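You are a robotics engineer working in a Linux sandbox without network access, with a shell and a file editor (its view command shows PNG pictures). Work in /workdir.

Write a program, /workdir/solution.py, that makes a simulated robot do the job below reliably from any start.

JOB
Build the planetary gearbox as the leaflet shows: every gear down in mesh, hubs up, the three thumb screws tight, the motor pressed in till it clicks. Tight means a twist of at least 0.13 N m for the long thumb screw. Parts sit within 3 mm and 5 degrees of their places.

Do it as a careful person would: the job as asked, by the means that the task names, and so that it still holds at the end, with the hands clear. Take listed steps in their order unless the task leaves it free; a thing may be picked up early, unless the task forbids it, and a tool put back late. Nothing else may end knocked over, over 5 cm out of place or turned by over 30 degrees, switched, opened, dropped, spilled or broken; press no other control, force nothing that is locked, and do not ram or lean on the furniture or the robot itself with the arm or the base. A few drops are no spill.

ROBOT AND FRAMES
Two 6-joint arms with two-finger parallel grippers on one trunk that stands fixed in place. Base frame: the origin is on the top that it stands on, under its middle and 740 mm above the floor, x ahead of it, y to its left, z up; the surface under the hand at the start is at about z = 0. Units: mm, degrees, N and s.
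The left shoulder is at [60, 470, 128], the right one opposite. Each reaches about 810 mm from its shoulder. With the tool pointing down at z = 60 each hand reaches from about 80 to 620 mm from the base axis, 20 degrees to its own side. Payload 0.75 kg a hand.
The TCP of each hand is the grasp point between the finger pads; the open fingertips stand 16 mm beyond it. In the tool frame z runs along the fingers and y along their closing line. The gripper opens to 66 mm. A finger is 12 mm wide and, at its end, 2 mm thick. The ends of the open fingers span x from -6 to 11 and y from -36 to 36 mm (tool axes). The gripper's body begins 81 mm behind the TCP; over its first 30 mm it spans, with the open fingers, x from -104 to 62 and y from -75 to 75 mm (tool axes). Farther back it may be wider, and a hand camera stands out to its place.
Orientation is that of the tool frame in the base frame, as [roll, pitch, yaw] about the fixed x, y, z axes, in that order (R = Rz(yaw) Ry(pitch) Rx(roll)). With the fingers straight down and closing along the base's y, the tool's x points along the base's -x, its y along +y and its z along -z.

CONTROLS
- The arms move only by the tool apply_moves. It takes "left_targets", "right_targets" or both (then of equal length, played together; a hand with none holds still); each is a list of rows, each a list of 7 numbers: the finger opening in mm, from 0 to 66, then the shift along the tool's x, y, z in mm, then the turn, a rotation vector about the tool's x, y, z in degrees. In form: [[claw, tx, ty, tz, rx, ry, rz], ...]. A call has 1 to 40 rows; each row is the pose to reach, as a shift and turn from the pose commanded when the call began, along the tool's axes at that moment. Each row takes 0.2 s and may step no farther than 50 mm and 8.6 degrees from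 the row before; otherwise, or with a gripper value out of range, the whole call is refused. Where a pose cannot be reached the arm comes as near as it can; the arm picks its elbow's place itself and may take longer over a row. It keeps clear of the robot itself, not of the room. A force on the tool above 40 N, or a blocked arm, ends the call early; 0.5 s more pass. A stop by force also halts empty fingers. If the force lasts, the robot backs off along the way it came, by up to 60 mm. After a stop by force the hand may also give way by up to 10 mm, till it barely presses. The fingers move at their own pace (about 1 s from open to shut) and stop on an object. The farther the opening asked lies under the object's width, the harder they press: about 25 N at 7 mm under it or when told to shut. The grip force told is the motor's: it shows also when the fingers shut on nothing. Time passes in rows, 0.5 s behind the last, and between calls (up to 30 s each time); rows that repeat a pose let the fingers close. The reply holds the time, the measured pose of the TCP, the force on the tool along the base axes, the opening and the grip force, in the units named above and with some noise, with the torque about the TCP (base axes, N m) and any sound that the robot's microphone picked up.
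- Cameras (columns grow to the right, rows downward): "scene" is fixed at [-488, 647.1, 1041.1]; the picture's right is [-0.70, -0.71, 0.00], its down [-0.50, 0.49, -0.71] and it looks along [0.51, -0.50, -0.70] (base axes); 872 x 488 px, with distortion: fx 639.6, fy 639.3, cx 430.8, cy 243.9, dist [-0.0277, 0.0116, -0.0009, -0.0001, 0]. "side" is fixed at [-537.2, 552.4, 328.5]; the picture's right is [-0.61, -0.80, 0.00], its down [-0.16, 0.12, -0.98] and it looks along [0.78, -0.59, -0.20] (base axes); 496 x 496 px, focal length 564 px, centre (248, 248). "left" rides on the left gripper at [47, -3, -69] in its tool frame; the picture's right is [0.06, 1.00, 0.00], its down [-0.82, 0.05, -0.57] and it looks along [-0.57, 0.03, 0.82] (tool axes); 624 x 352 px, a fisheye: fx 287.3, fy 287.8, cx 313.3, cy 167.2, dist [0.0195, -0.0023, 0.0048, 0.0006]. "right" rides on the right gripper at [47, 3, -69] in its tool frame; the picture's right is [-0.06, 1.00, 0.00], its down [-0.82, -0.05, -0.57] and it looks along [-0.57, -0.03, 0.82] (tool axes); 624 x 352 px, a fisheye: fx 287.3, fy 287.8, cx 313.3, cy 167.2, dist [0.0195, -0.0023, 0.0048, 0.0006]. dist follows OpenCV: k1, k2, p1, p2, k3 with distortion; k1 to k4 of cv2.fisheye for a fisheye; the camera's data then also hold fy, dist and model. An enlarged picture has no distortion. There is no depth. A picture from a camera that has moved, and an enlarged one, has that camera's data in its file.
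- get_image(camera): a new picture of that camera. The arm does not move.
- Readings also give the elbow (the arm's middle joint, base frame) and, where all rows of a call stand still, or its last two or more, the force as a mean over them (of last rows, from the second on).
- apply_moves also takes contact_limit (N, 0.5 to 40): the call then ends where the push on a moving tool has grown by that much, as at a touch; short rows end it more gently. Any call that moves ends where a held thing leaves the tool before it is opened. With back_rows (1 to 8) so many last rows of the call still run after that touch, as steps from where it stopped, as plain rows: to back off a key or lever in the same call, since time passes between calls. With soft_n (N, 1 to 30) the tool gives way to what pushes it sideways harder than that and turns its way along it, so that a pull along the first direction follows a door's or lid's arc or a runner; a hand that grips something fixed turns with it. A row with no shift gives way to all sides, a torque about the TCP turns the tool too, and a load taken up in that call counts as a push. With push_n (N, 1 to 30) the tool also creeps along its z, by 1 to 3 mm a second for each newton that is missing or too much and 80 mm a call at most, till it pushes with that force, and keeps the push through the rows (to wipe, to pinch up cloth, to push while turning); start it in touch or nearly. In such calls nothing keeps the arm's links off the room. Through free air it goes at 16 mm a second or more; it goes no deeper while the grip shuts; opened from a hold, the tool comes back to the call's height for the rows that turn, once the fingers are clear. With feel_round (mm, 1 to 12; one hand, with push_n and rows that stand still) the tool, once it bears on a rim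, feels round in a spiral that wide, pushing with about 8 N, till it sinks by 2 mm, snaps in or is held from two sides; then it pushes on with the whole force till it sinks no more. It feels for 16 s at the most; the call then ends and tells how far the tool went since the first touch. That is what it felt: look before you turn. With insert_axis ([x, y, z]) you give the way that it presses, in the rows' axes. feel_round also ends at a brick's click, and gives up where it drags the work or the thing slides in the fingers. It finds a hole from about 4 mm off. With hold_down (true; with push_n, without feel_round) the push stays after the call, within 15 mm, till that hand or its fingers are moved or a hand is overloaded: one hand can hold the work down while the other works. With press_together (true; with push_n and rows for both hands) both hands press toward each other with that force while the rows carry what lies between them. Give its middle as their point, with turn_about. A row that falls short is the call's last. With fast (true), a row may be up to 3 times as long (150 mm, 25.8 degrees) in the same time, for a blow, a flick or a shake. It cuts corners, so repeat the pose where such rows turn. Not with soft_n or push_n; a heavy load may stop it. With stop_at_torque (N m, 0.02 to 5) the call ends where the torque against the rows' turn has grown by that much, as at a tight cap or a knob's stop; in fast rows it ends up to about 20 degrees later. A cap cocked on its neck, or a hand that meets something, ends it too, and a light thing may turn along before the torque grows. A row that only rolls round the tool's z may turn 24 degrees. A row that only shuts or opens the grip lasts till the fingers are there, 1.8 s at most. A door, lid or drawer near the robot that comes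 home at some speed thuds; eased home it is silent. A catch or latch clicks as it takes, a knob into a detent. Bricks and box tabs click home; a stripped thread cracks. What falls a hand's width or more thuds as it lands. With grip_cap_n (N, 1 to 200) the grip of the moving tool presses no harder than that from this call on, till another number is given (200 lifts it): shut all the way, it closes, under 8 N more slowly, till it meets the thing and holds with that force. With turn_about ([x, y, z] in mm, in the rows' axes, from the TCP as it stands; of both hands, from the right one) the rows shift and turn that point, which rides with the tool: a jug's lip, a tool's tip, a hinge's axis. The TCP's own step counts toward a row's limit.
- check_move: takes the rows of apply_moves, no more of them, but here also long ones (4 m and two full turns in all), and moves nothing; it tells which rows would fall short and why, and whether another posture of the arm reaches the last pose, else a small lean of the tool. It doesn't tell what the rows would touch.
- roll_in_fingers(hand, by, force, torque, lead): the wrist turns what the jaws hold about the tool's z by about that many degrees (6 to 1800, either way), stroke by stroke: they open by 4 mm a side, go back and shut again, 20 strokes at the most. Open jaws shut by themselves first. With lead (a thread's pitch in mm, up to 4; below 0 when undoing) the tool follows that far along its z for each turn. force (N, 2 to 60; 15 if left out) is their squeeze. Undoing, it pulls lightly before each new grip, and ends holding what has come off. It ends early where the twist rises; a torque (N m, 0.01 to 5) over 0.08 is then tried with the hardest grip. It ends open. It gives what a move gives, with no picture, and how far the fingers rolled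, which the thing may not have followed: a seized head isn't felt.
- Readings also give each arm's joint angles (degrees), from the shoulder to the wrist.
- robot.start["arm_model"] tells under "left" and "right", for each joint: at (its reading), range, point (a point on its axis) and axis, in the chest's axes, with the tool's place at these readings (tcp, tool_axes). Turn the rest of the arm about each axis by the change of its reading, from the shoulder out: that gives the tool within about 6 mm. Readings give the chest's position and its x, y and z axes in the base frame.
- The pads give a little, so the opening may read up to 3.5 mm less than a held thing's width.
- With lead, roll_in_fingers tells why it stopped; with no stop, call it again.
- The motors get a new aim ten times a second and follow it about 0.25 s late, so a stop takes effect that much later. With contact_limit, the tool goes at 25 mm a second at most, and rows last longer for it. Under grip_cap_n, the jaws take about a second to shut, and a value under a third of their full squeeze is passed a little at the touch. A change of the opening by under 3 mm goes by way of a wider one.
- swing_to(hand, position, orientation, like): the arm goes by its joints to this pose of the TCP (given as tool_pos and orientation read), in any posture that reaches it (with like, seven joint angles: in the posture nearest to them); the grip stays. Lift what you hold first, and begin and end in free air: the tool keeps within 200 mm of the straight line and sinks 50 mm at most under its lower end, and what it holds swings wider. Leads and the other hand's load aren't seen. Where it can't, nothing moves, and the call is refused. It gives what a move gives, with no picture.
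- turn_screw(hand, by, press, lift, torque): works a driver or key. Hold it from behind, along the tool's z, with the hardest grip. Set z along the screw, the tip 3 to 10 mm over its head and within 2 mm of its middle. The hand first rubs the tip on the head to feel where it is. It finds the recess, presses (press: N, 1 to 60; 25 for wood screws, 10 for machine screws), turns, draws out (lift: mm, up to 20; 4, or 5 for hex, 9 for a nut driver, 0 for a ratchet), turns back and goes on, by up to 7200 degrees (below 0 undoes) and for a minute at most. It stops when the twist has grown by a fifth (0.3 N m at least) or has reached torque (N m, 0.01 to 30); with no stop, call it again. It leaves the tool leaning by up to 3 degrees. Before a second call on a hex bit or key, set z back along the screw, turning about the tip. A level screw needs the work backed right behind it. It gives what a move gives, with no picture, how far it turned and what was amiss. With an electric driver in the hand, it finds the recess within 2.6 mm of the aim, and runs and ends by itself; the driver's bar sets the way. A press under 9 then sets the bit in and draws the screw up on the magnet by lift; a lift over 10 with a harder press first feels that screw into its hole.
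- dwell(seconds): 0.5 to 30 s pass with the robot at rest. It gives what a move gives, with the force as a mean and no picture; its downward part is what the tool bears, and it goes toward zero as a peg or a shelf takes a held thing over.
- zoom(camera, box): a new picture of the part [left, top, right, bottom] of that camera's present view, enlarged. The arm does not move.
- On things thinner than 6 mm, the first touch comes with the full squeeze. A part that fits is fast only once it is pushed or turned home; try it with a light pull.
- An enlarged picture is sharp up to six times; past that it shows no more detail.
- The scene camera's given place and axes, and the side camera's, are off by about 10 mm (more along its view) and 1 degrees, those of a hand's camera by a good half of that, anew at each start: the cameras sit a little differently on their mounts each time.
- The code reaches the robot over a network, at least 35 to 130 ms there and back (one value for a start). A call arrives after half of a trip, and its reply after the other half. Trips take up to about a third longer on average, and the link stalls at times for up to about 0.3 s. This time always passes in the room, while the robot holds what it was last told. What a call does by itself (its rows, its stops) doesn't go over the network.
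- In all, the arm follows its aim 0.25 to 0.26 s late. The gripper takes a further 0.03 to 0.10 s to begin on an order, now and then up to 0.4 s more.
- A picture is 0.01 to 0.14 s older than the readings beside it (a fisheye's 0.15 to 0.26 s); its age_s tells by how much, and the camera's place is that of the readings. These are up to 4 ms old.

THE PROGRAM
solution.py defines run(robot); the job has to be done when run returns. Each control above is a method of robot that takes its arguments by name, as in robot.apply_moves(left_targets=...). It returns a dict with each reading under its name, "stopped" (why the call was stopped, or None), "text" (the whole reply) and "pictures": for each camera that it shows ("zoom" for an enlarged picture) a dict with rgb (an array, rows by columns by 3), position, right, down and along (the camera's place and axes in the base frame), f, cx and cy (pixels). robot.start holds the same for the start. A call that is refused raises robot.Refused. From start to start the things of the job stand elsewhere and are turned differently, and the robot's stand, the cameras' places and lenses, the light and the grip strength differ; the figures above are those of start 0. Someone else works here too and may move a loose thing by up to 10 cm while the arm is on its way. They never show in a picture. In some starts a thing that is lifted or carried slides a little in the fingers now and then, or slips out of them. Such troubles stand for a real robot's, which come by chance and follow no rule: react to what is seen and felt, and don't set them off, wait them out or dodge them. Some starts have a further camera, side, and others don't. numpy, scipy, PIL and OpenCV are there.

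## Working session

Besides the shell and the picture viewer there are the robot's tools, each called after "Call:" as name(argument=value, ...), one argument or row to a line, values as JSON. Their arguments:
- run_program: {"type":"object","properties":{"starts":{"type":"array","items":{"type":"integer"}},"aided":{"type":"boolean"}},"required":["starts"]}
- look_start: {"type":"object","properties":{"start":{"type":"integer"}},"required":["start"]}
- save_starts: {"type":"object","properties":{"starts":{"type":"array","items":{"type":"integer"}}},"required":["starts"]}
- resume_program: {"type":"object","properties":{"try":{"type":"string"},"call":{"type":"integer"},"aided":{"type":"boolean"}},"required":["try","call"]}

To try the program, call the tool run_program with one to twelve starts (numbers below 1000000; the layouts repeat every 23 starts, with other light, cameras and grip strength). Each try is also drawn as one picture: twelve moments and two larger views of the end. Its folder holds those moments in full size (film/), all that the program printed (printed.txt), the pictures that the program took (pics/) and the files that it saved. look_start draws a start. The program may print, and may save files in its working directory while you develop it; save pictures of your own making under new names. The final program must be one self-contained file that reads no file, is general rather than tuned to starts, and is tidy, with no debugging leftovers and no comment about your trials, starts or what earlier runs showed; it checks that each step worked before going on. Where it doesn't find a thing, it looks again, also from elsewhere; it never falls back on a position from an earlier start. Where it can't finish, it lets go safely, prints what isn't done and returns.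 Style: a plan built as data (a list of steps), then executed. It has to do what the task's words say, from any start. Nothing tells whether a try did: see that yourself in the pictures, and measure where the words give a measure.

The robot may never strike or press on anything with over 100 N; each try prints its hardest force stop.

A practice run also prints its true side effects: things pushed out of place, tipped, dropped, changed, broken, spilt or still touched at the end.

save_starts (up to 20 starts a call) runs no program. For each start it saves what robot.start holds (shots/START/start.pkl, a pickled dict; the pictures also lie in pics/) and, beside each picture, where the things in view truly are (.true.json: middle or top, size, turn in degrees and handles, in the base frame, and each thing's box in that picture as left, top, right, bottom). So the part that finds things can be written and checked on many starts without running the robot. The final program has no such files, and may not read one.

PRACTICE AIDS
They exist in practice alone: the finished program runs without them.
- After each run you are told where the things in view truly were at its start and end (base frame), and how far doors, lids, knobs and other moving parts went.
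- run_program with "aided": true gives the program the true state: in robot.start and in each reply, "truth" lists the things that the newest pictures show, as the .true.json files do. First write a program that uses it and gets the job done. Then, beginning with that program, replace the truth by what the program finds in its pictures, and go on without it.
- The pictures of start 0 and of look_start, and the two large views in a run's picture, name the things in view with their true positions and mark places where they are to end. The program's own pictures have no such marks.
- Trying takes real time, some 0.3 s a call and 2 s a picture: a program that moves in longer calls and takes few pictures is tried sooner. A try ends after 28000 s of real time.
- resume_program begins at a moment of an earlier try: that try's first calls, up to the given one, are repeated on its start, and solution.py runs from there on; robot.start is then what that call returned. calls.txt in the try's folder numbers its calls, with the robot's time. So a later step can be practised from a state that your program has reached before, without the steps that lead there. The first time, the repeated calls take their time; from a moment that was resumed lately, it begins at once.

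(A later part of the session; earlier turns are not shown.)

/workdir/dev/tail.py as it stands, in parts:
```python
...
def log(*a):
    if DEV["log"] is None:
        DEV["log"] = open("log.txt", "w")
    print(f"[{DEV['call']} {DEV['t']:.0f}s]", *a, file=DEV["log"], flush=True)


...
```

View /workdir/runs/023_start13/film.png

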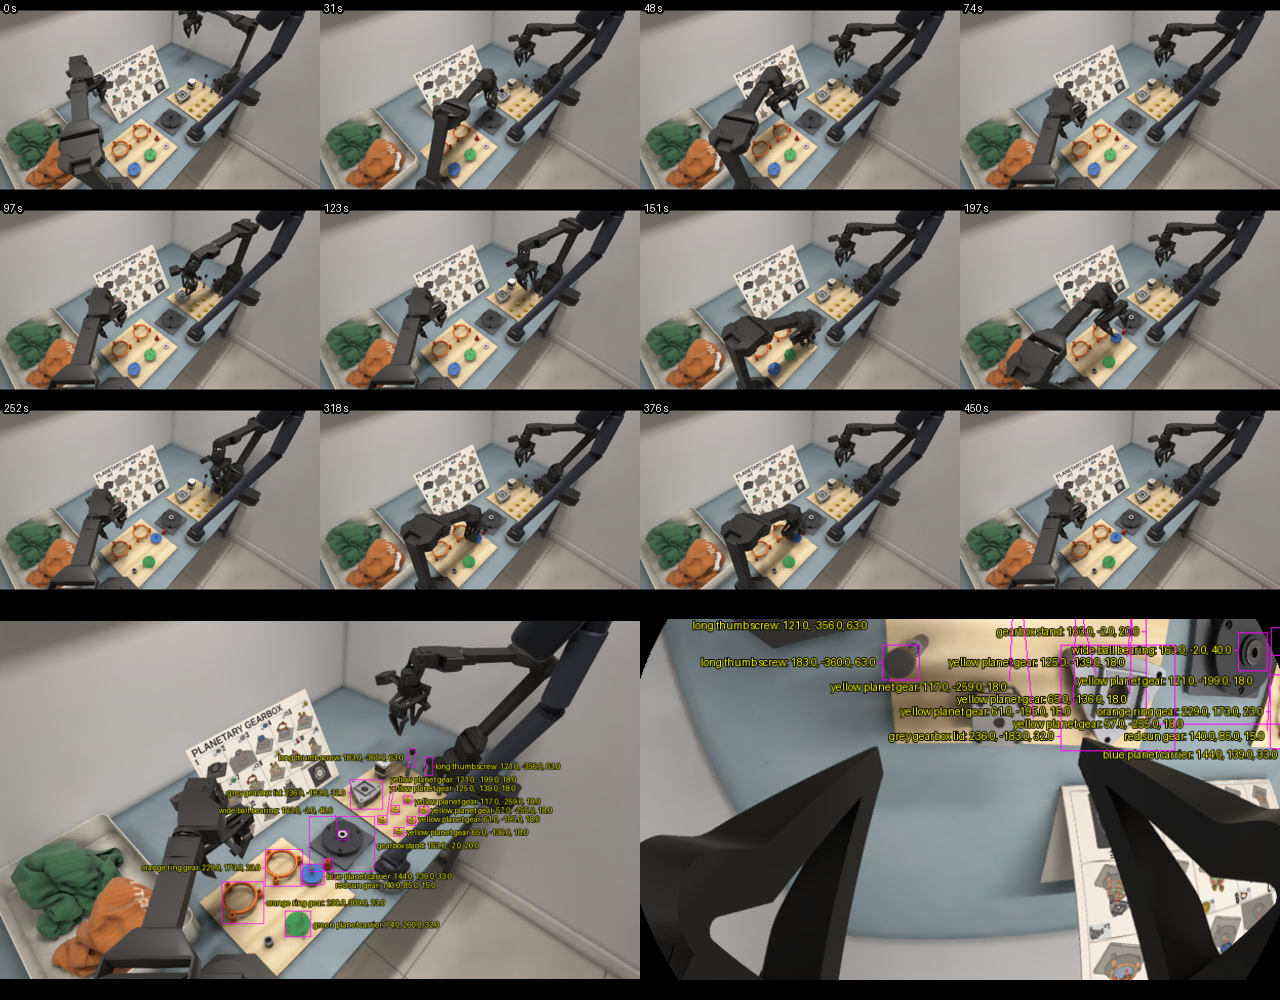

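```bash
cd /workdir; cat dev/show.py | head -40; cat dev/eng.py | head -30; awk '/===== 2 /,0' runs/023_start13/log.txt | grep -v "fit ring\|fit stand\|check_move" | cut -c1-190 | head -100
```

```text
"""show.py RUN call [call ...]: the pictures of these calls with the models as they were believed after the fits."""
exec(open('/workdir/dev/eng.py').read())
run='runs/'+sys.argv[1]; C=calls(run); V={v['call']:v for v in pickle.load(open(run+'/views.pkl','rb'))}; ims=[]
for n in map(int,sys.argv[2:]):
    v=V[abs(n)]; items=[]
    for f in v['fits'] if n>0 else []:
        others=[(finger_shape(round(v['width'])),*f['others'][0][1:])]+[(KINDS[o[0]].shape,*o[1:]) for o in f['others'][1:] if o[0] in KINDS]
        items.append((KINDS[f['kind']].shape,f['T'],others))
    im=overlay(View(pic(C[abs(n)])),items,sc=float(os.environ.get('SC',1))); cv2.putText(im,str(n),(5,20),0,.6,(0,255,255),2); ims.append(im)
sheet(ims,'view/m1.png',min(3,len(ims)))
import pickle,glob,sys,time,json,os,types
for f in sorted(glob.glob('/workdir/src/[0-5]*.py')): exec(open(f).read())
np.set_printoptions(precision=2,suppress=True,linewidth=200)
campose=camera_pose
KINDS={k.name:k for k in (STAND,*LOOSE)}
def overlay(v,items,sc=1.5,gam=.7):
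    im=cv2.resize((255*(v.rgb/v.rgb.max())**gam).astype('uint8')[...,::-1],None,fx=sc,fy=sc,interpolation=cv2.INTER_CUBIC)
    for shape,T,others in items:
        _,P,t=v.samples(shape,T,others)
        if len(P)<2: continue
        px,n,_=v.normals(T,P,t); off,w=v.candidates(px,n,3); g=(w*np.exp(-.5*off**2)).max(1)
        for p,gg in zip((px+.5)*sc-.5,g): cv2.circle(im,(int(p[0]*8),int(p[1]*8)),8,(0,255,0) if gg>.35 else (255,0,255),-1,cv2.LINE_AA,3)
    return im
def sheet(ims,name,cols=3):
    h=max(i.shape[0] for i in ims); w=max(i.shape[1] for i in ims)
    ims=[cv2.copyMakeBorder(i,0,h-i.shape[0],0,w-i.shape[1],cv2.BORDER_CONSTANT) for i in ims]
    while len(ims)%cols: ims.append(np.zeros_like(ims[0]))
    cv2.imwrite(name,np.vstack([np.hstack(ims[i:i+cols]) for i in range(0,len(ims),cols)]))
def calls(run):
    """call number -> (name, arguments, reply)"""
    f=open(run+'/calls.pkl','rb'); _,n,start=pickle.load(f); out={n:('start',{},start)}
    while True:
        try: c=pickle.load(f)
        except (EOFError,pickle.UnpicklingError): return out
        if not isinstance(c[2],str): n+=1; out[n]=c
def pic(c):
    p=dict(next(iter(c[2]['pictures'].values()))); p['rgb']=cv2.imdecode(p['rgb'],1); return p
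[93 166s] ===== 2 the blue carrier into the bearing real 321
[98 173s]   travel left to [ 93.94 329.42  79.56] yaw -60 miss [0.42 0.21 0.45]
[99 173s]       fit blue carrier: 0.70 n484 paint 1.0 d [ 0.14  0.71 -0.17] [ 0.07 -0.02  0.07] chi 0.5 f806 0.2s
[99 173s]   resight [ 94.12 329.99   9.43] yaw 0.2 tilt [-0.01  0.03]
[100 176s]   arrive   miss [-0.35  0.2  -0.18] turn [-0.14 -0.11 -0.22] F [-0.13 -1.14  2.23]
[101 176s]       fit blue carrier: 0.67 n482 paint 1.0 d [0.08 0.34 0.11] [ 0.01 -0.02  0.04] chi 0.4 f696 0.2s
[101 176s]   resight [ 94.21 330.27   9.51] yaw 0.3 tilt [-0.01  0.01]
[102 178s]   arrive   miss [ 0.11 -0.37  0.05] turn [-0.16  0.12  0.04] F [-0.22 -0.56  2.7 ]
[103 179s]   grip (45.8,) width 56.2 force 27.4 tips [ 94.21 330.12  36.66] F [-0.59 -0.17  3.43]
[105 182s]       fit blue carrier: 0.66 n450 paint 1.0 d [ 0.35 -0.61  0.19] [-0.01 -0.1  -0.06] chi 0.8 f623 0.2s
[105 182s]   inspect width 56.2 tips in part [-0.31  0.45 26.97] [ -1.92   0.16 -42.97] yaw 60.0 tilt [ 0.05 -0.25]
[106 185s]    * apply_moves {'stopped': 'stopped in row 14 (left hand): the held thing left the tool; the commanded pose is now the measured one', 'stopped in row 14 (left hand)': 'the held 
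[106 185s]   TROUBLE in travel : the left arm did not get through: stopped in row 14 (left hand): the held thing left the tool; the commanded pose is now the measured one
[106 185s]   offset blue carrier [-25.85 181.39  51.38] tilt 0.7 turn -33.5
[107 187s]   grip (63.8,) width 63.6 force 0.0 tips [123.55 177.47  96.41] F [ 0.11 -1.51  0.51]
[108 189s]   recover False
[111 194s]   travel left to [ 84.02 177.61 195.  ] yaw 0 miss [-0.2   0.74  0.62]
[113 197s]   travel left to [ 70. 190. 195.] yaw 0 miss [-0.62 -0.29  0.28]
[115 200s]   travel left to [110. 100. 195.] yaw 0 miss [-0.36  0.43 -1.01]
[117 204s]   travel left to [170. 150. 195.] yaw 0 miss [ 1.06 -0.76  0.51]
[119 208s]   travel left to [ 30. 260. 195.] yaw 0 miss [ 1.4  -0.12  1.84]
[121 211s]   travel left to [ 70. 335. 195.] yaw 0 miss [ 0.69 -1.41  3.33]
[123 214s]   travel left to [190. 310. 195.] yaw 0 miss [-0.17  1.23 -2.04]
[125 218s]   travel left to [270. 230. 195.] yaw 0 miss [-0.39 -0.03 -3.3 ]
[127 222s]   travel left to [150. 360. 195.] yaw 0 miss [ 1.98 -0.98 -0.64]
[129 228s]   travel left to [270.  60. 195.] yaw 0 miss [ 0.08  1.73 -1.18]
[131 232s]   travel left to [200. 320. 205.] yaw 0 miss [-1.54  0.54  1.36]
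[132 237s]   travel right to [ 110. -100.  195.] yaw 0 miss [-0.99  1.33 -2.61]
[134 241s]   travel right to [270. -60. 195.] yaw 0 miss [ 4.06  0.36 -4.99]
[136 245s]   travel right to [ 170. -150.  195.] yaw 0 miss [ 3.26  0.07 -2.15]
[138 249s]   travel right to [  70. -190.  195.] yaw 0 miss [0.64 1.1  1.28]
[140 252s]   travel right to [  30. -260.  195.] yaw 0 miss [ 1.94 -0.05  0.38]
[142 257s]   travel right to [ 270. -230.  195.] yaw 0 miss [ 1.15 -3.04 -1.25]
[144 260s]   travel right to [ 190. -310.  195.] yaw 0 miss [ 2.73 -0.59 -0.67]
[146 264s]   travel right to [  70. -335.  195.] yaw 40 miss [0.73 1.5  1.37]
[148 268s]   travel right to [ 150. -360.  195.] yaw 0 miss [ 0.97 -0.36 -1.22]
[149 268s]   TROUBLE in find : no blue carrier is to be seen
[149 268s]   recover False
[150 270s]   travel right to [ 200. -320.  205.] yaw 0 miss [-1.48 -0.54 -2.76]
[151 274s]   travel left to [ 84.02 177.61 195.  ] yaw 0 miss [-2.82 -0.16 -1.07]
[153 277s]   travel left to [ 70. 190. 195.] yaw 0 miss [-0.07 -0.09  0.7 ]
[155 280s]   travel left to [110. 100. 195.] yaw 0 miss [ 0.24 -0.   -1.91]
[157 283s]   travel left to [170. 150. 195.] yaw 0 miss [1.33 0.86 1.42]
[159 287s]   travel left to [ 30. 260. 195.] yaw 0 miss [ 2.22 -0.64  1.98]
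[160 287s]       fit blue carrier: 0.27 n312 paint 0.9 d [-6.02 -3.14 12.15] [-0.01 -0.78 -6.03] chi 4.5 f503 0.6s
[161 287s]       fit blue carrier: 0.45 n217 paint 1.0 d [ 13.57  -9.83 -23.05] [ 0.3   0.9  -2.69] chi 5.1 f1299 0.2s
[164 293s]   travel left to [138.9  143.93  67.03] yaw 21 miss [ 0.76  3.59 -1.79]
[165 293s]       fit blue carrier: 0.35 n386 paint 0.8 d [ 0.21 -0.49  0.8 ] [-0.3  -0.13  0.33] chi 0.9 f790 0.2s
[165 293s]   resight [139.18 143.39  -2.14] yaw -8.7 tilt [ 0.06 -0.1 ]
[166 296s]   arrive   miss [ 0.58 -0.22  0.78] turn [-0.22  0.1   0.  ] F [ 0.09 -0.28  2.22]
[167 296s]       fit blue carrier: 0.35 n391 paint 0.8 d [ 0.16  0.06 -0.05] [-0.06 -0.38  0.25] chi 0.9 f701 0.2s
[167 296s]   resight [139.27 143.44  -2.17] yaw -8.4 tilt [ 0.01 -0.4 ]
[168 298s]   arrive   miss [-0.36 -1.6   2.6 ] turn [-0.38 -0.05  0.05] F [ 0.11 -0.75  1.83]
[169 300s]   arrive   miss [-0.92  0.37 -0.9 ] turn [0.27 0.2  0.05] F [-0.24 -1.13  1.93]
[170 302s]   arrive   miss [0.65 0.67 0.19] turn [-0.07 -0.04 -0.05] F [ 0.23 -0.76  2.37]
[171 303s]   grip (45.8,) width 56.2 force 26.9 tips [139.81 144.44  24.92] F [-0.23  0.63  3.05]
[173 305s]       fit blue carrier: 0.27 n446 paint 0.8 d [ 0.2   0.95 -0.01] [ 0.34 -0.27  0.35] chi 0.9 f617 0.2s
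[174 305s]       fit blue carrier: 0.28 n417 paint 0.8 d [0.17 0.92 0.03] [ 0.23 -0.26 13.31] chi 2.1 f617 0.4s
[175 305s]       fit blue carrier: 0.28 n415 paint 0.8 d [0.1  0.85 0.07] [ 0.1  -0.13 30.15] chi 2.6 f617 0.7s
[175 305s]   TROUBLE in inspect : the blue carrier is not to be seen in the fingers
[176 309s]   travel left to [140.   144.41  62.92] yaw 22 miss [-0.39  1.09 -2.06]
[177 311s]   arrive   miss [ 0.77  0.5  -1.46] turn [ 0.38 -0.14  0.11] F [-0.06 -0.43  1.72]
[178 312s]   arrive   miss [ 0.39 -0.63 -2.25] turn [-0.12 -0.22 -0.09] F [-0.2  -0.7   1.67]
[179 314s]   arrive   miss [-0.88 -0.4  -0.04] turn [-0.01  0.04  0.01] F [ 0.15 -0.87  1.91]
[180 318s]   sink 32.0 tips [139.52 144.09  24.85] F [-0.1  -0.47  5.9 ]
[181 320s]   grip (63.8,) width 64.2 force 0.0 tips [139.53 143.96  24.85] F [ 0.25 -0.93  0.3 ]
[182 323s]   recover False
[185 325s]   travel left to [138.74 143.05  67.76] yaw 22 miss [0.57 4.05 1.21]
[186 325s]       fit blue carrier: 0.36 n384 paint 0.9 d [-0.27  1.11  0.04] [  0.14  -0.52 -13.3 ] chi 1.1 f807 0.5s
[186 325s]   resight [138.61 144.18  -2.2 ] yaw -21.7 tilt [ 0.03 -0.46]
[187 328s]   arrive   miss [-0.17 -0.3   0.36] turn [0.19 0.18 0.05] F [ 0.   -0.33  1.67]
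[188 328s]       fit blue carrier: 0.34 n391 paint 0.8 d [0.22 0.05 0.03] [ 0.16 -0.08  1.33] chi 0.9 f702 0.2s
[188 328s]   resight [138.78 144.11  -2.18] yaw -20.4 tilt [ 0.15 -0.52]
[189 330s]   arrive   miss [-0.11  0.68  2.01] turn [0.   0.06 0.14] F [-0.07 -0.82  1.92]
[190 332s]   arrive   miss [-1.05 -0.59  0.61] turn [-0.26 -0.18 -0.06] F [ 0.29 -1.01  1.84]
[191 334s]   arrive   miss [0.61 1.15 0.41] turn [ 0.22 -0.01 -0.16] F [-0.01 -1.03  2.3 ]
[192 336s]   arrive   miss [ 0.1  -0.05  0.61] turn [-0.09  0.05  0.24] F [ 0.31 -1.    2.27]
[193 337s]   grip (45.8,) width 56.2 force 26.8 tips [138.88 144.16  25.63] F [ 0.05 -0.59  3.89]
[195 340s]       fit blue carrier: 0.26 n446 paint 0.8 d [ 0.87  0.42 -0.16] [ 0.26 -0.47  3.89] chi 2.0 f626 0.2s
[196 340s]       fit blue carrier: 0.28 n425 paint 0.8 d [ 0.88  0.34 -0.14] [ 0.04 -0.51 11.46] chi 1.8 f626 0.3s
[197 340s]       fit blue carrier: 0.28 n420 paint 0.8 d [ 0.78  0.38 -0.1 ] [ 0.18 -0.3  12.  ] chi 1.0 f626 0.6s
[197 340s]   TROUBLE in inspect : the blue carrier is not to be seen in the fingers
[198 343s]   travel left to [139.14 144.14  63.63] yaw 10 miss [-1.81  1.28 -1.43]
[199 345s]   arrive   miss [-1.14  0.59 -2.44] turn [-0.05  0.16  0.21] F [-0.13 -0.97  1.66]
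[200 347s]   arrive   miss [0.16 0.05 0.84] turn [ 0.11 -0.22  0.01] F [ 0.1  -0.9   2.18]
[201 350s]   sink 32.8 tips [140.31 142.45  25.65] F [-0.24  1.32 10.41]
[202 352s]   grip (63.8,) width 64.2 force 0.2 tips [140.32 142.23  25.75] F [ 0.29 -0.68  0.29]
[203 355s]   recover False
[206 357s]   travel left to [140.07 142.38  67.84] yaw 10 miss [-0.39  1.68 -0.86]
[207 357s]       fit blue carrier: 0.36 n390 paint 0.8 d [ 0.2   0.13 -0.05] [ 0.09 -0.16 -4.24] chi 0.4 f806 0.5s
[207 357s]   resight [140.3  142.44  -2.21] yaw -24.6 tilt [ 0.12 -0.42]
[208 360s]   arrive   miss [ 1.06 -1.78 -1.43] turn [ 0.02  0.05 -0.12] F [-0.26  0.12  1.74]
[209 362s]   arrive   miss [-0.08  0.03  0.86] turn [ 0.03 -0.15 -0.31] F [-0.05 -0.62  2.4 ]
[210 362s]       fit blue carrier: 0.34 n391 paint 0.8 d [0.04 0.35 0.15] [0.03 0.01 1.02] chi 0.8 f702 0.2s
[210 362s]   resight [140.49 142.69  -2.1 ] yaw -23.6 tilt [ 0.13 -0.41]
[211 364s]   arrive   miss [0.23 0.07 0.33] turn [-0.18 -0.07 -0.02] F [-0.06 -0.53  2.41]
[212 366s]   grip (45.8,) width 56.0 force 26.3 tips [140.6  142.85  25.34] F [-0.06  0.19  4.8 ]
[214 368s]       fit blue carrier: 0.26 n444 paint 0.8 d [ 0.34  0.38 -0.18] [ 0.25 -0.38  4.11] chi 2.0 f624 0.2s
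[215 368s]       fit blue carrier: 0.28 n418 paint 0.8 d [ 0.28  0.33 -0.14] [ 0.14 -0.27 11.18] chi 1.8 f624 0.3s
[216 368s]       fit blue carrier: 0.28 n418 paint 0.8 d [ 0.35  0.27 -0.17] [-0.03 -0.42 11.01] chi 0.9 f624 0.6s
```

```bash
cd /workdir; SC=0.7 python3 dev/show.py 023_start13 -112 -116 -118 -160 -161 -165; python3 -c "
from PIL import Image; print(Image.open('view/m1.png').size)"; grep -A19 "survey" runs/023_start13/log.txt | head -22 | cut -c1-120
```

```text
(1311, 874)
```

View /workdir/view/m1.png

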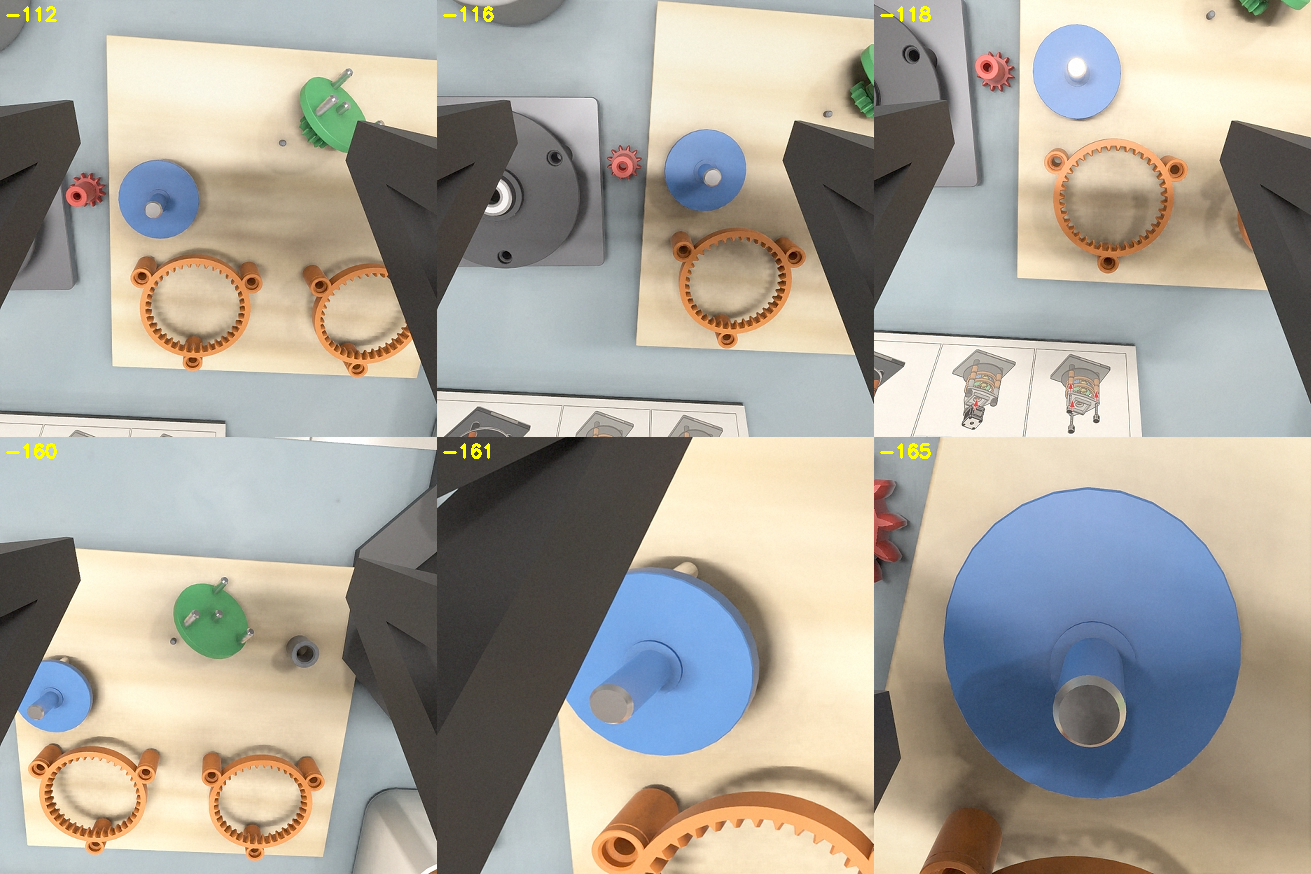

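```bash
cd /workdir; f() { grep -v "fit ring\|fit stand\|check_move" runs/023_start$1/log.txt | awk -v a=$2 -v b=$3 '{n=substr($1,2)+0; if (n>=a && n<=b) print}' | cut -c1-170; }; f 10 392 416; echo; f 11 364 382; echo ; f 11 470 490
```

```text
[392 625s]       fit lid: 0.59 n855 paint 1.0 d [-0.2  -0.12  0.1 ] [-0.02 -0.01 -0.04] chi 0.3 f383 0.3s
[392 625s]   resight [ 177.93 -166.02    9.65] yaw 0.2 tilt [ 0.11 -0.05]
[393 627s]   arrive   miss [ 0.97 -0.09  0.97] turn [-0.16  0.03 -0.13] F [0.31 0.25 2.17]
[394 629s]   arrive   miss [-0.18 -0.21 -0.01] turn [ 0.13  0.02 -0.14] F [0.05 0.1  2.09]
[395 630s]   grip (36.7,) width 47.7 force 31.8 tips [ 178.08 -166.4    46.5 ] F [0.5  0.23 2.7 ]
[397 632s]       fit lid: 0.59 n814 paint 1.0 d [ 0.1  -0.34 -0.22] [ 0.03 -0.04  0.01] chi 0.6 f383 0.3s
[397 632s]   inspect width 47.7 tips in part [ 0.13  0.05 37.02] [ -2.68   0.02 -53.02] yaw 0.1 tilt [0.11 0.09]
[398 635s]    * apply_moves {'stopped': 'stopped in row 9 (right hand): the held thing left the tool; the commanded pose is now the measured one', 'stopped in row 9 (righ
[398 635s]   TROUBLE in travel : the right arm did not get through: stopped in row 9 (right hand): the held thing left the tool; the commanded pose is now the measured on
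[398 635s]   offset lid [ -24.   -145.31   -4.21] tilt 1.2 turn -5.8
[399 636s]   grip (54.7,) width 54.9 force 0.1 tips [ 175.77 -142.88  114.18] F [1.35 5.   0.14]
[400 638s]   recover False
[403 643s]   travel right to [ 135.38 -142.79  195.  ] yaw 0 miss [ 0.58 -0.16 -1.01]
[404 643s]       fit lid: 0.57 n900 paint 1.0 d [ 1.82 -1.24  0.94] [ 0.04 -0.29 -4.02] chi 1.3 f503 0.9s
[405 643s]       fit lid: 0.60 n902 paint 1.0 d [-0.19  0.1   0.5 ] [-0.06  0.23 -0.08] chi 0.4 f872 0.3s
[408 649s]   travel right to [ 177.01 -167.54   76.44] yaw 2 miss [1.18 0.6  0.18]
[409 649s]       fit lid: 0.61 n869 paint 1.0 d [ 0.29 -0.2   0.35] [-0.01  0.06 -0.11] chi 0.5 f424 0.2s
[409 649s]   resight [ 177.28 -167.7     9.71] yaw 1.8 tilt [-0.01 -0.  ]
[410 652s]   arrive   miss [0.79 0.36 0.1 ] turn [ 0.12 -0.07 -0.03] F [0.69 0.49 2.03]
[411 652s]       fit lid: 0.61 n852 paint 1.0 d [ 0.16 -0.03  0.04] [ 0.07 -0.03 -0.02] chi 0.3 f383 0.2s
[411 652s]   resight [ 177.43 -167.73    9.74] yaw 1.8 tilt [ 0.05 -0.02]
[412 654s]   arrive   miss [-0.27 -0.25  0.45] turn [ 0.08 -0.12 -0.11] F [0.13 0.17 2.08]
[413 655s]   grip (36.7,) width 47.7 force 32.4 tips [ 177.58 -168.09   46.87] F [ 0.3  -0.04  5.12]
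[415 657s]       fit lid: 0.58 n815 paint 1.0 d [-0.01 -0.31 -0.15] [ 0.12 -0.01 -0.04] chi 0.5 f383 0.2s
[415 657s]   inspect width 47.7 tips in part [ 0.19  0.05 37.25] [ -2.81   0.01 -53.25] yaw 0.2 tilt [0.1  0.19]
[416 662s]   travel right to [181.35   4.44 132.06] yaw 7 miss [ 1.72  0.49 -2.04]

[364 571s]       fit lid: 0.55 n867 paint 1.0 d [ 0.11 -0.01  0.09] [ 0.01 -0.01 -0.03] chi 0.2 f424 0.3s
[364 571s]   resight [ 177.18 -168.21    9.81] yaw -0.5 tilt [-0.05 -0.1 ]
[365 573s]   arrive   miss [ 0.03  0.03 -0.09] turn [-0.17 -0.02 -0.08] F [0.39 0.9  2.56]
[366 574s]   grip (36.7,) width 47.5 force 33.2 tips [ 177.35 -168.21   46.49] F [0.62 0.58 6.13]
[367 576s]    * apply_moves {'stopped': 'stopped in row 6 (right hand): the held thing left the tool; the commanded pose is now the measured one', 'stopped in row 6 (righ
[367 576s]   TROUBLE in pick : the right arm did not get through: stopped in row 6 (right hand): the held thing left the tool; the commanded pose is now the measured one
[367 576s]   offset lid [  37.69 -167.45  -60.95] tilt 0.2 turn 6.5
[368 578s]   grip (54.7,) width 54.9 force 0.1 tips [ 176.69 -169.71   57.33] F [0.17 1.25 0.37]
[369 580s]   recover False
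[372 586s]   travel right to [ 136.6 -169.7  195. ] yaw 0 miss [ 0.02 -0.11 -1.29]
[373 586s]       fit lid: 0.51 n882 paint 1.0 d [2.45 0.49 0.7 ] [ 0.13 -0.74 -0.92] chi 1.7 f503 0.8s
[374 586s]       fit lid: 0.60 n889 paint 1.0 d [-0.51  0.13  1.04] [ 0.09  0.53 -0.01] chi 0.8 f904 0.3s
[377 592s]   travel right to [ 176.57 -170.64   76.71] yaw -1 miss [ 1.08  0.18 -0.27]
[378 592s]       fit lid: 0.58 n889 paint 1.0 d [ 0.46 -0.21 -0.1 ] [-0.27  0.05 -0.05] chi 0.7 f486 0.3s
[378 592s]   resight [ 176.95 -170.78    9.63] yaw -1.0 tilt [-0.01 -0.18]
[379 595s]   arrive   miss [1.15 0.08 0.33] turn [ 0.27 -0.18  0.26] F [0.24 0.73 2.62]
[380 595s]       fit lid: 0.56 n865 paint 1.0 d [-0.13 -0.16  0.16] [ 0.01  0.05 -0.01] chi 0.3 f421 0.3s
[380 595s]   resight [ 176.86 -170.92    9.73] yaw -1.0 tilt [-0.   -0.14]
[381 597s]   arrive   miss [-0.05 -0.09  0.83] turn [-0.06  0.16 -0.03] F [-0.07  0.94  2.4 ]
[382 599s]   arrive   miss [-0.22  0.6   0.66] turn [-0.09 -0.14  0.06] F [0.38 0.99 2.28]

[470 743s]   travel right to [132.26 -35.   218.63] yaw 8 miss [-1.02 -0.91  3.43]
[471 743s]       fit thumb screw: 0.55 n259 paint 1.0 d [-0.06  0.07 -0.07] [0.04 0.12 0.03] chi 0.3 f744 0.0s
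[471 743s]   inspect width 16.1 tips in part [ 1.17  0.54 93.16] [-44.    -1.   -99.42] yaw -15.5 tilt [-7.37 24.59]
[472 743s]       fit lid: 0.59 n842 paint 1.0 d [ 0.38 -0.55 -0.05] [-0.12 -0.23  0.07] chi 1.1 f813 0.3s
[473 746s]   arrive   miss [-0.02 -0.15 -2.67] turn [-0.59  0.11  0.15] F [-0.13  1.07  2.54]
[474 748s]   arrive   miss [ 0.1   0.37 -1.28] turn [-0.09  0.17 -0.07] F [-0.03  0.59  2.3 ]
[474 748s]   offset thumb screw [-0.25  0.23 87.33] tilt 0.2 turn -0.1
[475 750s]   sink 8.7 tips [131.09 -34.11 203.07] F [0.11 0.47 2.62]
[475 750s]   offset thumb screw [-0.98  0.51 79.19] tilt 0.2 turn -0.1
[476 753s]   sink 32.2 tips [131.3  -34.66 170.08] F [-0.19  1.12  2.19]
[476 753s]   offset thumb screw [-0.51  0.15 46.18] tilt 0.1 turn 0.2
[477 756s]   sink 24.2 tips [131.61 -34.75 146.37] F [0.17 0.41 3.22]
[477 756s]   offset thumb screw [-0.15  0.08 22.48] tilt 0.1 turn 0.4
[478 759s]   sink 25.0 tips [131.75 -35.54 123.  ] F [-1.57 -3.35  7.59]
[478 759s]   offset thumb screw [ 0.4  -0.99 -0.89] tilt 0.4 turn -0.3
[479 759s]       fit thumb screw: 0.49 n113 paint 1.0 d [-1.17  0.12  0.2 ] [0.07 0.52 0.05] chi 1.1 f744 0.0s
[479 759s]   inspect width 16.1 tips in part [ 1.41  0.52 93.08] [-44.85  -0.61 -98.9 ] yaw -15.6 tilt [-7.31 25.1 ]
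[480 759s]       fit lid: 0.51 n272 paint 1.0 d [ 0.01  0.5  -0.12] [-0.01 -0.26 -0.07] chi 1.6 f569 0.0s
[480 759s]   offset thumb screw [-0.06 -0.04 -0.68] tilt 0.5 turn -0.2
[481 761s]   grip (23.8,) width 24.1 force 0.0 tips [131.39 -34.14 121.37] F [-0.5   0.39  3.17]
[483 763s]       fit thumb screw: 0.33 n175 paint 1.0 d [ 0.85 -1.07 -0.1 ] [-0.47 -0.41 -0.6 ] chi 1.4 f763 0.2s
[484 763s]       fit thumb screw: 0.32 n175 paint 1.0 d [ 0.92 -1.69 -0.01] [-0.84 -0.46 -0.76] chi 0.7 f762 0.4s
[485 763s]       fit thumb screw: 0.32 n174 paint 1.0 d [ 1.86 -0.63 -0.02] [-0.21 -0.99 -0.16] chi 0.4 f763 0.7s
[485 763s]   sits False
[486 763s]       fit lid: 0.50 n629 paint 1.0 d [ 0.46 -0.13  0.13] [ 0.07 -0.08  0.02] chi 0.9 f655 0.1s
[486 763s]   recover False
[487 770s]   travel right to [  70. -330.  195.] yaw 40 miss [ 0.54 -2.01 -1.92]
[488 770s]       fit thumb screw: 0.14 n170 paint 1.0 d [-1.83 -0.6  -6.91] [ 0.23 -0.03 16.9 ] chi 1.4 f503 0.1s
[488 770s]       fit thumb screw: 0.13 n167 paint 1.0 d [ 1.36 -0.34 -5.58] [ 0.21 -0.06 -6.12] chi 1.2 f503 0.1s
[489 772s]   travel right to [  70. -335.  195.] yaw 40 miss [ 0.49 -0.46 -0.98]
[490 772s]       fit thumb screw: 0.14 n170 paint 1.0 d [-1.45 -0.67 -1.9 ] [ 0.04  0.04 15.79] chi 0.8 f503 0.1s
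[490 772s]       fit thumb screw: 0.14 n166 paint 1.0 d [ 1.75 -0.27 -3.96] [ 0.22 -0.28  1.06] chi 1.2 f503 0.1s
```

```bash
cd /workdir; cat > dev/lg.sh <<'E'
#!/bin/bash
# lg.sh RUN from to [extra grep -v]
grep -v "fit ring\|fit stand\|check_move${4:+\\|$4}" /workdir/runs/$1/log.txt | awk -v a=$2 -v b=$3 '{n=substr($1,2)+0; if (n>=a && n<=b) print}' | cut -c1-${W:-170}
E
chmod +x dev/lg.sh; dev/lg.sh 023_start17 522 548 "fit thumb"; echo; dev/lg.sh 023_start18 640 652 "fit thumb"
```

```text
[522 887s]   see_screw head in tool [ 1.06 -1.25 10.48] in lid [-23.96  41.73 -53.28]
[522 887s]   offset thumb screw [ 0.04  0.16 -2.28] tilt 0.1 turn -5.9
[523 893s]   roll_to (160, 0) False q6 -159.5 axis [130.09  54.81 130.1 ] F [ 0.6 -1.1  1.9] T 0.02 w 17.0 g 9.6
[524 897s]   roll_to (-160, 23.3) False q6 159.3 axis [129.59  55.5  130.5 ] F [ 0.1  0.8 -1.1] T -0.01 w 23.0 g 0.1
[525 897s]   see_screw head in tool [ 1.65 -1.47 11.41] in lid [-23.94  41.78 -54.11]
[526 900s]   arrive   miss [-0.72 -0.58 -0.52] turn [-0.23  0.16  0.21] F [-0.34  0.19  1.42]
[527 902s]   arrive   miss [ 0.15 -0.26  1.01] turn [-0.05 -0.07 -0.07] F [-0.07 -0.48  2.18]
[528 904s]   arrive   miss [-0.21  0.23  0.62] turn [-0.07 -0.16 -0.17] F [-0.11 -0.28  1.59]
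[529 905s]   offset thumb screw [ 0.06  0.22 -3.11] tilt 0.1 turn -2.4
[530 910s]   roll_to (160, 0) False q6 -159.4 axis [130.17  54.49 127.88] F [-0.7 -3.5  2. ] T 0.02 w 16.6 g 9.8
[531 915s]   roll_to (-160, 23.3) False q6 159.2 axis [130.42  55.33 128.71] F [ 0.9 -0.3  0.4] T -0.01 w 23.7 g 0.1
[532 915s]   see_screw head in tool [ 1.62 -0.6  10.32] in lid [-23.8   41.77 -54.77]
[532 915s]   offset thumb screw [ 0.2   0.2  -3.77] tilt 0.1 turn 3.3
[533 921s]    * apply_moves {'stopped': 'stopped in row 17 (left hand): the held thing left the tool; the commanded pose is now the measured one', 'stopped in row 17 (lef
[533 921s]   TROUBLE in roll_to : the left hand did not get round: stopped in row 17 (left hand): the held thing left the tool; the commanded pose is now the measured one
[534 922s]   grip (23.3,) width 23.0 force 0.0 tips [136.95  48.38 129.65] F [-0.23  0.43 -0.19]
[537 927s]   roll_to (0, 23.3) False q6 -0.3 axis [136.31  51.46 155.8 ] F [ 0.5 -0.1 -2.8] T -0.01 w 23.0 g 0.0
[537 927s]   recover False
[540 932s]   travel left to [128.83  55.3  149.47] yaw -30 miss [-0.07  0.19  0.86]
[541 932s]       fit lid: 0.19 n396 paint 1.0 d [-4.34  0.48 -0.09] [ 0.35  0.29 -1.36] chi 6.2 f652 0.2s
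[542 932s]       fit lid: 0.48 n468 paint 1.0 d [-4.11  5.44 -0.09] [-0.   -0.15 -3.35] chi 2.1 f593 0.6s
[543 936s]   roll_to (-160, 23.3) False q6 160.0 axis [129.53  54.3  150.72] F [ 1.  -5.9  0. ] T -0.02 w 23.0 g 0.1
[544 936s]   see_screw head in tool [-5.22  2.64 32.99] in lid [-24.3   41.28 -55.5 ]
[545 938s]   arrive   miss [ 0.47 -0.57 -0.25] turn [-0.12  0.26 -0.1 ] F [ 0.18 -0.48  2.08]
[546 940s]   arrive   miss [-0.73 -0.41 -0.5 ] turn [-0.1  -0.06  0.01] F [-0.15  0.21  1.42]
[547 942s]   arrive   miss [-0.2   0.46  0.81] turn [-0.12 -0.15  0.02] F [ 0.28 -0.79  1.56]
[548 943s]   offset thumb screw [-0.3  -0.29 -4.5 ] tilt 0.0 turn 5.9

[640 1162s]   roll_to (-160, 23.3) False q6 -159.2 axis [111.49 -53.95 128.94] F [ 0.2  0.6 -1.2] T 0.01 w 23.6 g 0.1
[641 1162s]   see_screw head in tool [ 1.17 -1.08  9.54] in lid [-23.25 -41.87 -53.08]
[641 1162s]   offset thumb screw [ 0.75 -0.3  -2.08] tilt 0.2 turn 5.6
[642 1168s]   roll_to (160, 0) False q6 159.1 axis [111.5  -53.24 128.45] F [0.5 2.5 1. ] T 0.02 w 16.9 g 10.3
[643 1173s]   roll_to (-160, 23.3) False q6 -159.2 axis [111.2  -54.72 128.9 ] F [-0.2 -2.2 -1.1] T 0.03 w 23.0 g 0.0
[644 1173s]   see_screw head in tool [ 2.03 -1.4  10.16] in lid [-23.46 -41.96 -53.94]
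[644 1173s]   offset thumb screw [ 0.54 -0.39 -2.94] tilt 0.3 turn -1.9
[645 1179s]   roll_to (160, 0) False q6 159.9 axis [111.61 -54.8  128.71] F [ 0.2 -2.7  3.3] T 0.01 w 16.7 g 10.0
[646 1183s]   roll_to (-160, 23.3) False q6 -159.6 axis [111.2  -54.27 128.92] F [0.4 1.5 0.3] T 0.0 w 23.8 g 0.1
[647 1183s]   see_screw head in tool [ 0.83 -0.73 11.13] in lid [-23.36 -42.39 -54.8 ]
[647 1183s]   offset thumb screw [ 0.64 -0.82 -3.8 ] tilt 0.4 turn 1.6
[648 1191s]    * apply_moves {'stopped': 'stopped in row 17 (right hand): the held thing left the tool; the commanded pose is now the measured one', 'stopped in row 17 (r
[648 1191s]   TROUBLE in roll_to : the right hand did not get round: stopped in row 17 (right hand): the held thing left the tool; the commanded pose is now the measured 
[649 1192s]   grip (23.3,) width 23.0 force 0.0 tips [105.25 -47.33 130.25] F [-0.12  1.75  0.14]
[652 1197s]   roll_to (0, 23.3) False q6 0.2 axis [105.76 -50.94 159.74] F [-0.3  1.4 -0.7] T 0.01 w 23.0 g 0.0
[652 1197s]   recover False
```

```bash
cd /workdir; cat > dev/stats.py <<'E'
"""stats.py RUNPREFIX...: first-fit scores by the step that made them"""
import sys,glob,re,collections,numpy as np
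S=collections.defaultdict(list); T=collections.defaultdict(list)
for f in [f for p in sys.argv[1:] for f in sorted(glob.glob(f'/workdir/runs/{p}*/log.txt'))]:
    pend=[]; run=f.split('/')[-2]
    for line in open(f):
        m=re.match(r'\[(\d+) (\d+)s\]\s+(\S+) ?(.*)',line)
        if not m: continue
        n,t,w,rest=m.groups()
        if w=='fit':
            name,sc=re.match(r'(.*?): (\S+)',rest).groups(); pend.append((name,float(sc),run,int(n)))
        elif w in('resight','inspect','see_screw','sits') and pend:
            S[(pend[-1][0],w)].append(pend[-1][1:]); pend=[]
        elif w not in ('offset',):
            for p in pend: S[(p[0],'other')].append(p[1:])
            pend=[]
for k in sorted(S):
    v=sorted(S[k]); print(f'{k[0]:14s}{k[1]:10s} n{len(v):4d} med {v[len(v)//2][0]:.2f} low', ' '.join(f"{s:.2f}@{r.split('start')[1]}:{n}" for s,r,n in v[:5]))
E
python3 dev/stats.py 023_start8 023_start9 023_start10 023_start12 023_start14 023_start15 023_start16 023_start17 023_start18 023_start19
```

```text
bearing       inspect    n  30 med 0.70 low 0.61@10:79 0.61@17:85 0.61@18:79 0.62@17:79 0.64@10:81
bearing       other      n  21 med 0.48 low 0.19@14:24 0.42@19:36 0.43@14:36 0.43@9:36 0.44@9:37
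bearing       resight    n  20 med 0.70 low 0.60@10:70 0.61@10:74 0.63@17:71 0.65@18:71 0.65@18:75
bearing       sits       n  10 med 0.69 low 0.65@10:93 0.65@17:89 0.66@15:92 0.68@12:92 0.68@18:91
blue carrier  inspect    n  30 med 0.64 low 0.56@10:118 0.57@10:109 0.57@17:108 0.59@17:113 0.60@10:107
blue carrier  other      n 170 med 0.59 low 0.00@19:321 0.33@10:228 0.39@10:253 0.39@18:266 0.40@10:246
blue carrier  resight    n  22 med 0.67 low 0.60@10:102 0.63@17:102 0.64@10:100 0.64@15:102 0.64@16:101
blue carrier  sits       n  10 med 0.67 low 0.61@10:122 0.61@17:117 0.65@16:117 0.66@15:123 0.66@18:126
fingers       other      n  40 med 0.88 low 0.78@17:5 0.80@10:3 0.80@18:5 0.80@19:5 0.81@10:5
green carrier inspect    n  30 med 0.63 low 0.51@10:245 0.51@10:252 0.55@17:231 0.56@17:226 0.58@15:238
green carrier other      n 202 med 0.56 low 0.00@10:418 0.00@10:427 0.00@12:393 0.00@12:398 0.00@14:411
green carrier resight    n  20 med 0.67 low 0.63@10:237 0.63@10:239 0.64@18:249 0.65@17:218 0.66@14:232
green carrier sits       n  10 med 0.66 low 0.58@10:256 0.58@18:269 0.62@15:248 0.62@17:235 0.65@16:241
lid           inspect    n  31 med 0.59 low 0.54@10:417 0.55@8:423 0.55@8:425 0.56@12:390 0.56@9:404
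lid           other      n 264 med 0.56 low 0.09@15:35 0.09@9:34 0.10@14:34 0.10@18:656 0.10@8:34
lid           resight    n  22 med 0.60 low 0.55@8:419 0.56@12:386 0.56@8:417 0.59@10:389 0.59@10:392
lid           sits       n  10 med 0.61 low 0.56@8:436 0.58@9:417 0.59@10:430 0.59@12:401 0.60@16:399
motor         inspect    n  30 med 0.63 low 0.54@8:675 0.55@8:673 0.56@8:681 0.59@9:648 0.60@10:650
motor         other      n 163 med 0.24 low 0.11@12:36 0.11@9:32 0.12@10:24 0.12@14:34 0.12@18:28
motor         resight    n  20 med 0.63 low 0.49@15:587 0.56@8:668 0.59@16:600 0.60@8:665 0.60@9:629
motor         sits       n  10 med 0.68 low 0.41@9:652 0.64@8:685 0.67@10:660 0.67@15:607 0.67@17:618
planet gear   inspect    n 180 med 0.51 low 0.36@8:315 0.37@9:289 0.38@10:340 0.38@8:214 0.38@8:372
planet gear   other      n 135 med 0.49 low 0.07@8:58 0.09@14:51 0.10@16:47 0.18@19:60 0.19@19:87
planet gear   resight    n 120 med 0.51 low 0.45@8:232 0.45@8:340 0.46@10:184 0.46@9:152 0.47@10:287
planet gear   sits       n  60 med 0.55 low 0.48@8:360 0.49@8:330 0.50@10:327 0.51@10:302 0.51@9:336
ring gear     inspect    n  60 med 0.72 low 0.66@10:271 0.67@17:248 0.67@17:252 0.69@10:138 0.69@10:143
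ring gear     other      n 836 med 0.69 low 0.00@10:431 0.00@10:449 0.00@10:449 0.00@10:464 0.00@10:464
ring gear     resight    n  40 med 0.72 low 0.66@17:122 0.67@10:130 0.68@10:264 0.68@17:242 0.69@10:127
ring gear     sits       n  20 med 0.75 low 0.67@10:279 0.70@10:147 0.70@17:256 0.71@15:271 0.72@12:276
stand         other      n 643 med 0.72 low 0.00@10:464 0.00@10:468 0.00@12:428 0.00@12:432 0.00@14:444
sun gear      inspect    n  30 med 0.55 low 0.43@18:397 0.44@10:368 0.46@10:379 0.47@17:353 0.48@17:345
sun gear      other      n  22 med 0.48 low 0.35@12:24 0.37@17:32 0.43@10:23 0.43@14:24 0.43@14:33
sun gear      resight    n  20 med 0.58 low 0.51@10:362 0.51@10:364 0.53@18:390 0.54@15:355 0.54@17:340
sun gear      sits       n  10 med 0.56 low 0.50@10:383 0.53@17:357 0.54@18:418 0.56@15:371 0.56@16:370
thumb screw   inspect    n  90 med 0.57 low 0.38@12:493 0.41@10:481 0.42@18:526 0.44@19:554 0.44@8:530
thumb screw   other      n 122 med 0.30 low 0.07@14:54 0.07@15:29 0.10@17:26 0.10@18:55 0.10@19:28
thumb screw   resight    n  60 med 0.49 low 0.40@12:476 0.40@14:428 0.42@12:409 0.43@14:454 0.44@18:454
thumb screw   see_screw  n 213 med 0.54 low 0.42@18:575 0.45@8:649 0.47@10:571 0.47@10:580 0.47@10:583
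thumb screw   sits       n  30 med 0.41 low 0.33@10:467 0.35@10:524 0.36@16:494 0.37@18:548 0.37@19:558
```

```bash
cd /workdir; cat > dev/tight.py <<'E'
import sys,glob,re
for f in [f for p in sys.argv[1:] for f in sorted(glob.glob(f'/workdir/runs/{p}*/log.txt'))]:
    out=None
    for line in open(f):
        if '=====' in line:
            if out: print(out)
            out=f.split('/')[-2][4:]+' '+line.split()[6] if 'tight' in line else None
        elif out:
            m=re.search(r'offset thumb screw \[\s*(\S+)\s+(\S+)\s+(\S+)\s*\]',line)
            if m: out+=f' {float(m[3]):.1f}'
            m=re.search(r'roll_to \((\S+), 0\) (\w+) q6 (\S+).* T (\S+) w (\S+) g (\S+)',line)
            if m and (m[2]=='True' or float(m[6])>17): out+=f' [{"S" if m[2]=="True" else "-"} {abs(float(m[3])):.0f} T{m[4]} g{float(m[6]):.0f}]'
            if 'TROUBLE' in line: out+=' TROUBLE'
E
python3 dev/tight.py 023
```

```text
start10 1 -0.5 -1.2 -2.0 -3.0 -3.7 [S 66 T-0.02 g10] [S 8 T-0.09 g32] [- 46 T0.17 g32] -4.6
start10 2 -0.9 -1.0 -2.0 -2.9 -3.8 [S 62 T-0.06 g10] [S 10 T-0.13 g32] [- 47 T0.24 g32] -4.5
start10 3 -0.6 -1.4 -2.2 -3.2 -4.0 [S 83 T-0.03 g9] [S 26 T-0.15 g32] [- 64 T0.24 g32] -4.4
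start12 1 -0.4 -1.0 -1.9 -2.7 -3.7 [S 48 T-0.06 g10] [S 16 T-0.1 g23] [- 54 T0.2 g23] -4.7
start12 2 -0.5 -1.3 -2.0 -2.8 -3.8 [S 44 T-0.05 g11] [S 15 T-0.1 g23] [- 53 T0.18 g23] -4.4
start12 3 -0.5 -1.1 -1.9 -2.9 -3.5 [S 46 T-0.02 g11] [S 21 T-0.08 g23] [- 59 T0.18 g23] -4.4
start14 1 -0.5 -1.3 -2.3 -3.4 -3.8 [S 28 T-0.03 g10] [S 4 T-0.13 g32] [- 41 T0.3 g33] -4.7
start14 2 -0.7 -1.2 -2.1 -3.0 -3.9 [S 47 T-0.02 g10] [S 18 T-0.13 g33] [- 56 T0.1 g33] -4.4
start14 3 -0.6 -1.2 -2.0 -2.8 -3.6 [S 52 T-0.06 g9] [S 9 T-0.18 g33] [- 47 T0.22 g33] -4.6
start15 1 -0.6 -1.2 -2.0 -3.0 -3.8 [S 57 T0.0 g10] [S 8 T-0.09 g34] [- 46 T0.28 g33] -4.2
start15 2 -0.7 -1.3 -2.1 -2.8 -3.8 [S 82 T-0.02 g10] [S 9 T-0.13 g33] [- 46 T0.22 g33] -4.3
start15 3 -0.4 -1.0 -1.9 -2.6 -3.6 -4.2 [S 148 T-0.08 g33] [- 111 T0.24 g33] -4.5
start16 1 -0.7 -1.2 -1.8 -2.8 -3.6 [S 71 T0.0 g10] [S 11 T-0.15 g34] [- 49 T0.15 g33] -4.6
start16 2 -0.8 -1.4 -2.2 -2.8 -3.6 [S 76 T0.01 g9] [S 17 T-0.14 g33] [- 55 T0.16 g33] -4.5
start16 3 -0.7 -1.2 -2.3 -3.1 -3.8 [S 38 T-0.06 g10] [S 9 T-0.16 g33] [- 47 T0.13 g33] -4.7
start17 1 -0.7 -1.4 -2.2 -3.1 -4.0 [S 37 T-0.04 g9] [S 14 T-0.14 g33] [- 52 T0.13 g33] -4.6
start17 2 -0.8 -1.4 -2.3 -3.1 -3.8 TROUBLE -4.5 [S 152 T-0.1 g33] [- 115 T0.27 g33] -4.7
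start17 3 -0.7 -1.4 -2.2 -3.1 -3.7 [S 18 T-0.03 g10] [S 8 T-0.11 g33] [- 46 T0.15 g33] -4.7
start18 1 -0.8 -1.2 -2.2 -3.1 -3.9 [S 48 T-0.07 g10] [S 18 T-0.1 g33] [- 56 T0.21 g33] -4.9
start18 2 -0.6 -1.0 -1.8 -2.5 -3.5 [S 33 T-0.02 g9] [S 11 T-0.1 g33] [- 49 T0.21 g33] -4.3
start18 3 -0.7 -1.4 -2.1 -2.9 -3.8 TROUBLE -4.3 [S 149 T-0.12 g33] [- 112 T0.25 g33] -4.6
start19 1 -0.6 -1.2 -1.9 -2.7 -3.6 [S 93 T0.01 g10] [S 7 T-0.18 g33] [- 44 T0.17 g33] -4.5
start19 2 -0.4 -1.0 -1.8 -2.7 -3.4 [S 61 T-0.03 g10] [S 9 T-0.05 g33] [- 47 T0.24 g33] -4.4
start19 3 -0.6 -1.2 -2.0 -2.9 -3.8 [S 60 T-0.03 g11] [S 8 T-0.08 g33] [- 46 T0.27 g33] -4.5
start8 1 -0.5 -1.9 -2.2 -2.7 -3.8 [S 42 T-0.01 g9] [S 28 T-0.1 g29] [- 65 T0.19 g29] -4.4
start8 2 -0.4 -0.7 -1.7 -2.3 -3.3 [S 33 T-0.05 g10] [S 8 T-0.16 g29] [- 46 T0.12 g29] -4.2
start8 3 -0.7 -1.3 -2.0 -3.1 -4.0 [S 29 T-0.05 g11] [S 24 T-0.16 g30] [- 62 T0.13 g29] -4.5
start9 1 -0.4 -0.8 -1.9 -3.0 -3.9 [S 36 T-0.02 g10] [S 5 T-0.15 g33] [- 43 T0.08 g34] -4.5
start9 2 -0.8 -1.1 -1.9 -2.6 -3.7 [S 71 T-0.08 g10] [S 25 T-0.14 g33] [- 62 T0.21 g33] -4.5
start9 3 -0.7 -1.5 -2.1 -3.1 -3.6 [S 101 T-0.04 g9] [S 11 T-0.11 g33] [- 49 T0.16 g33] -4.7
```

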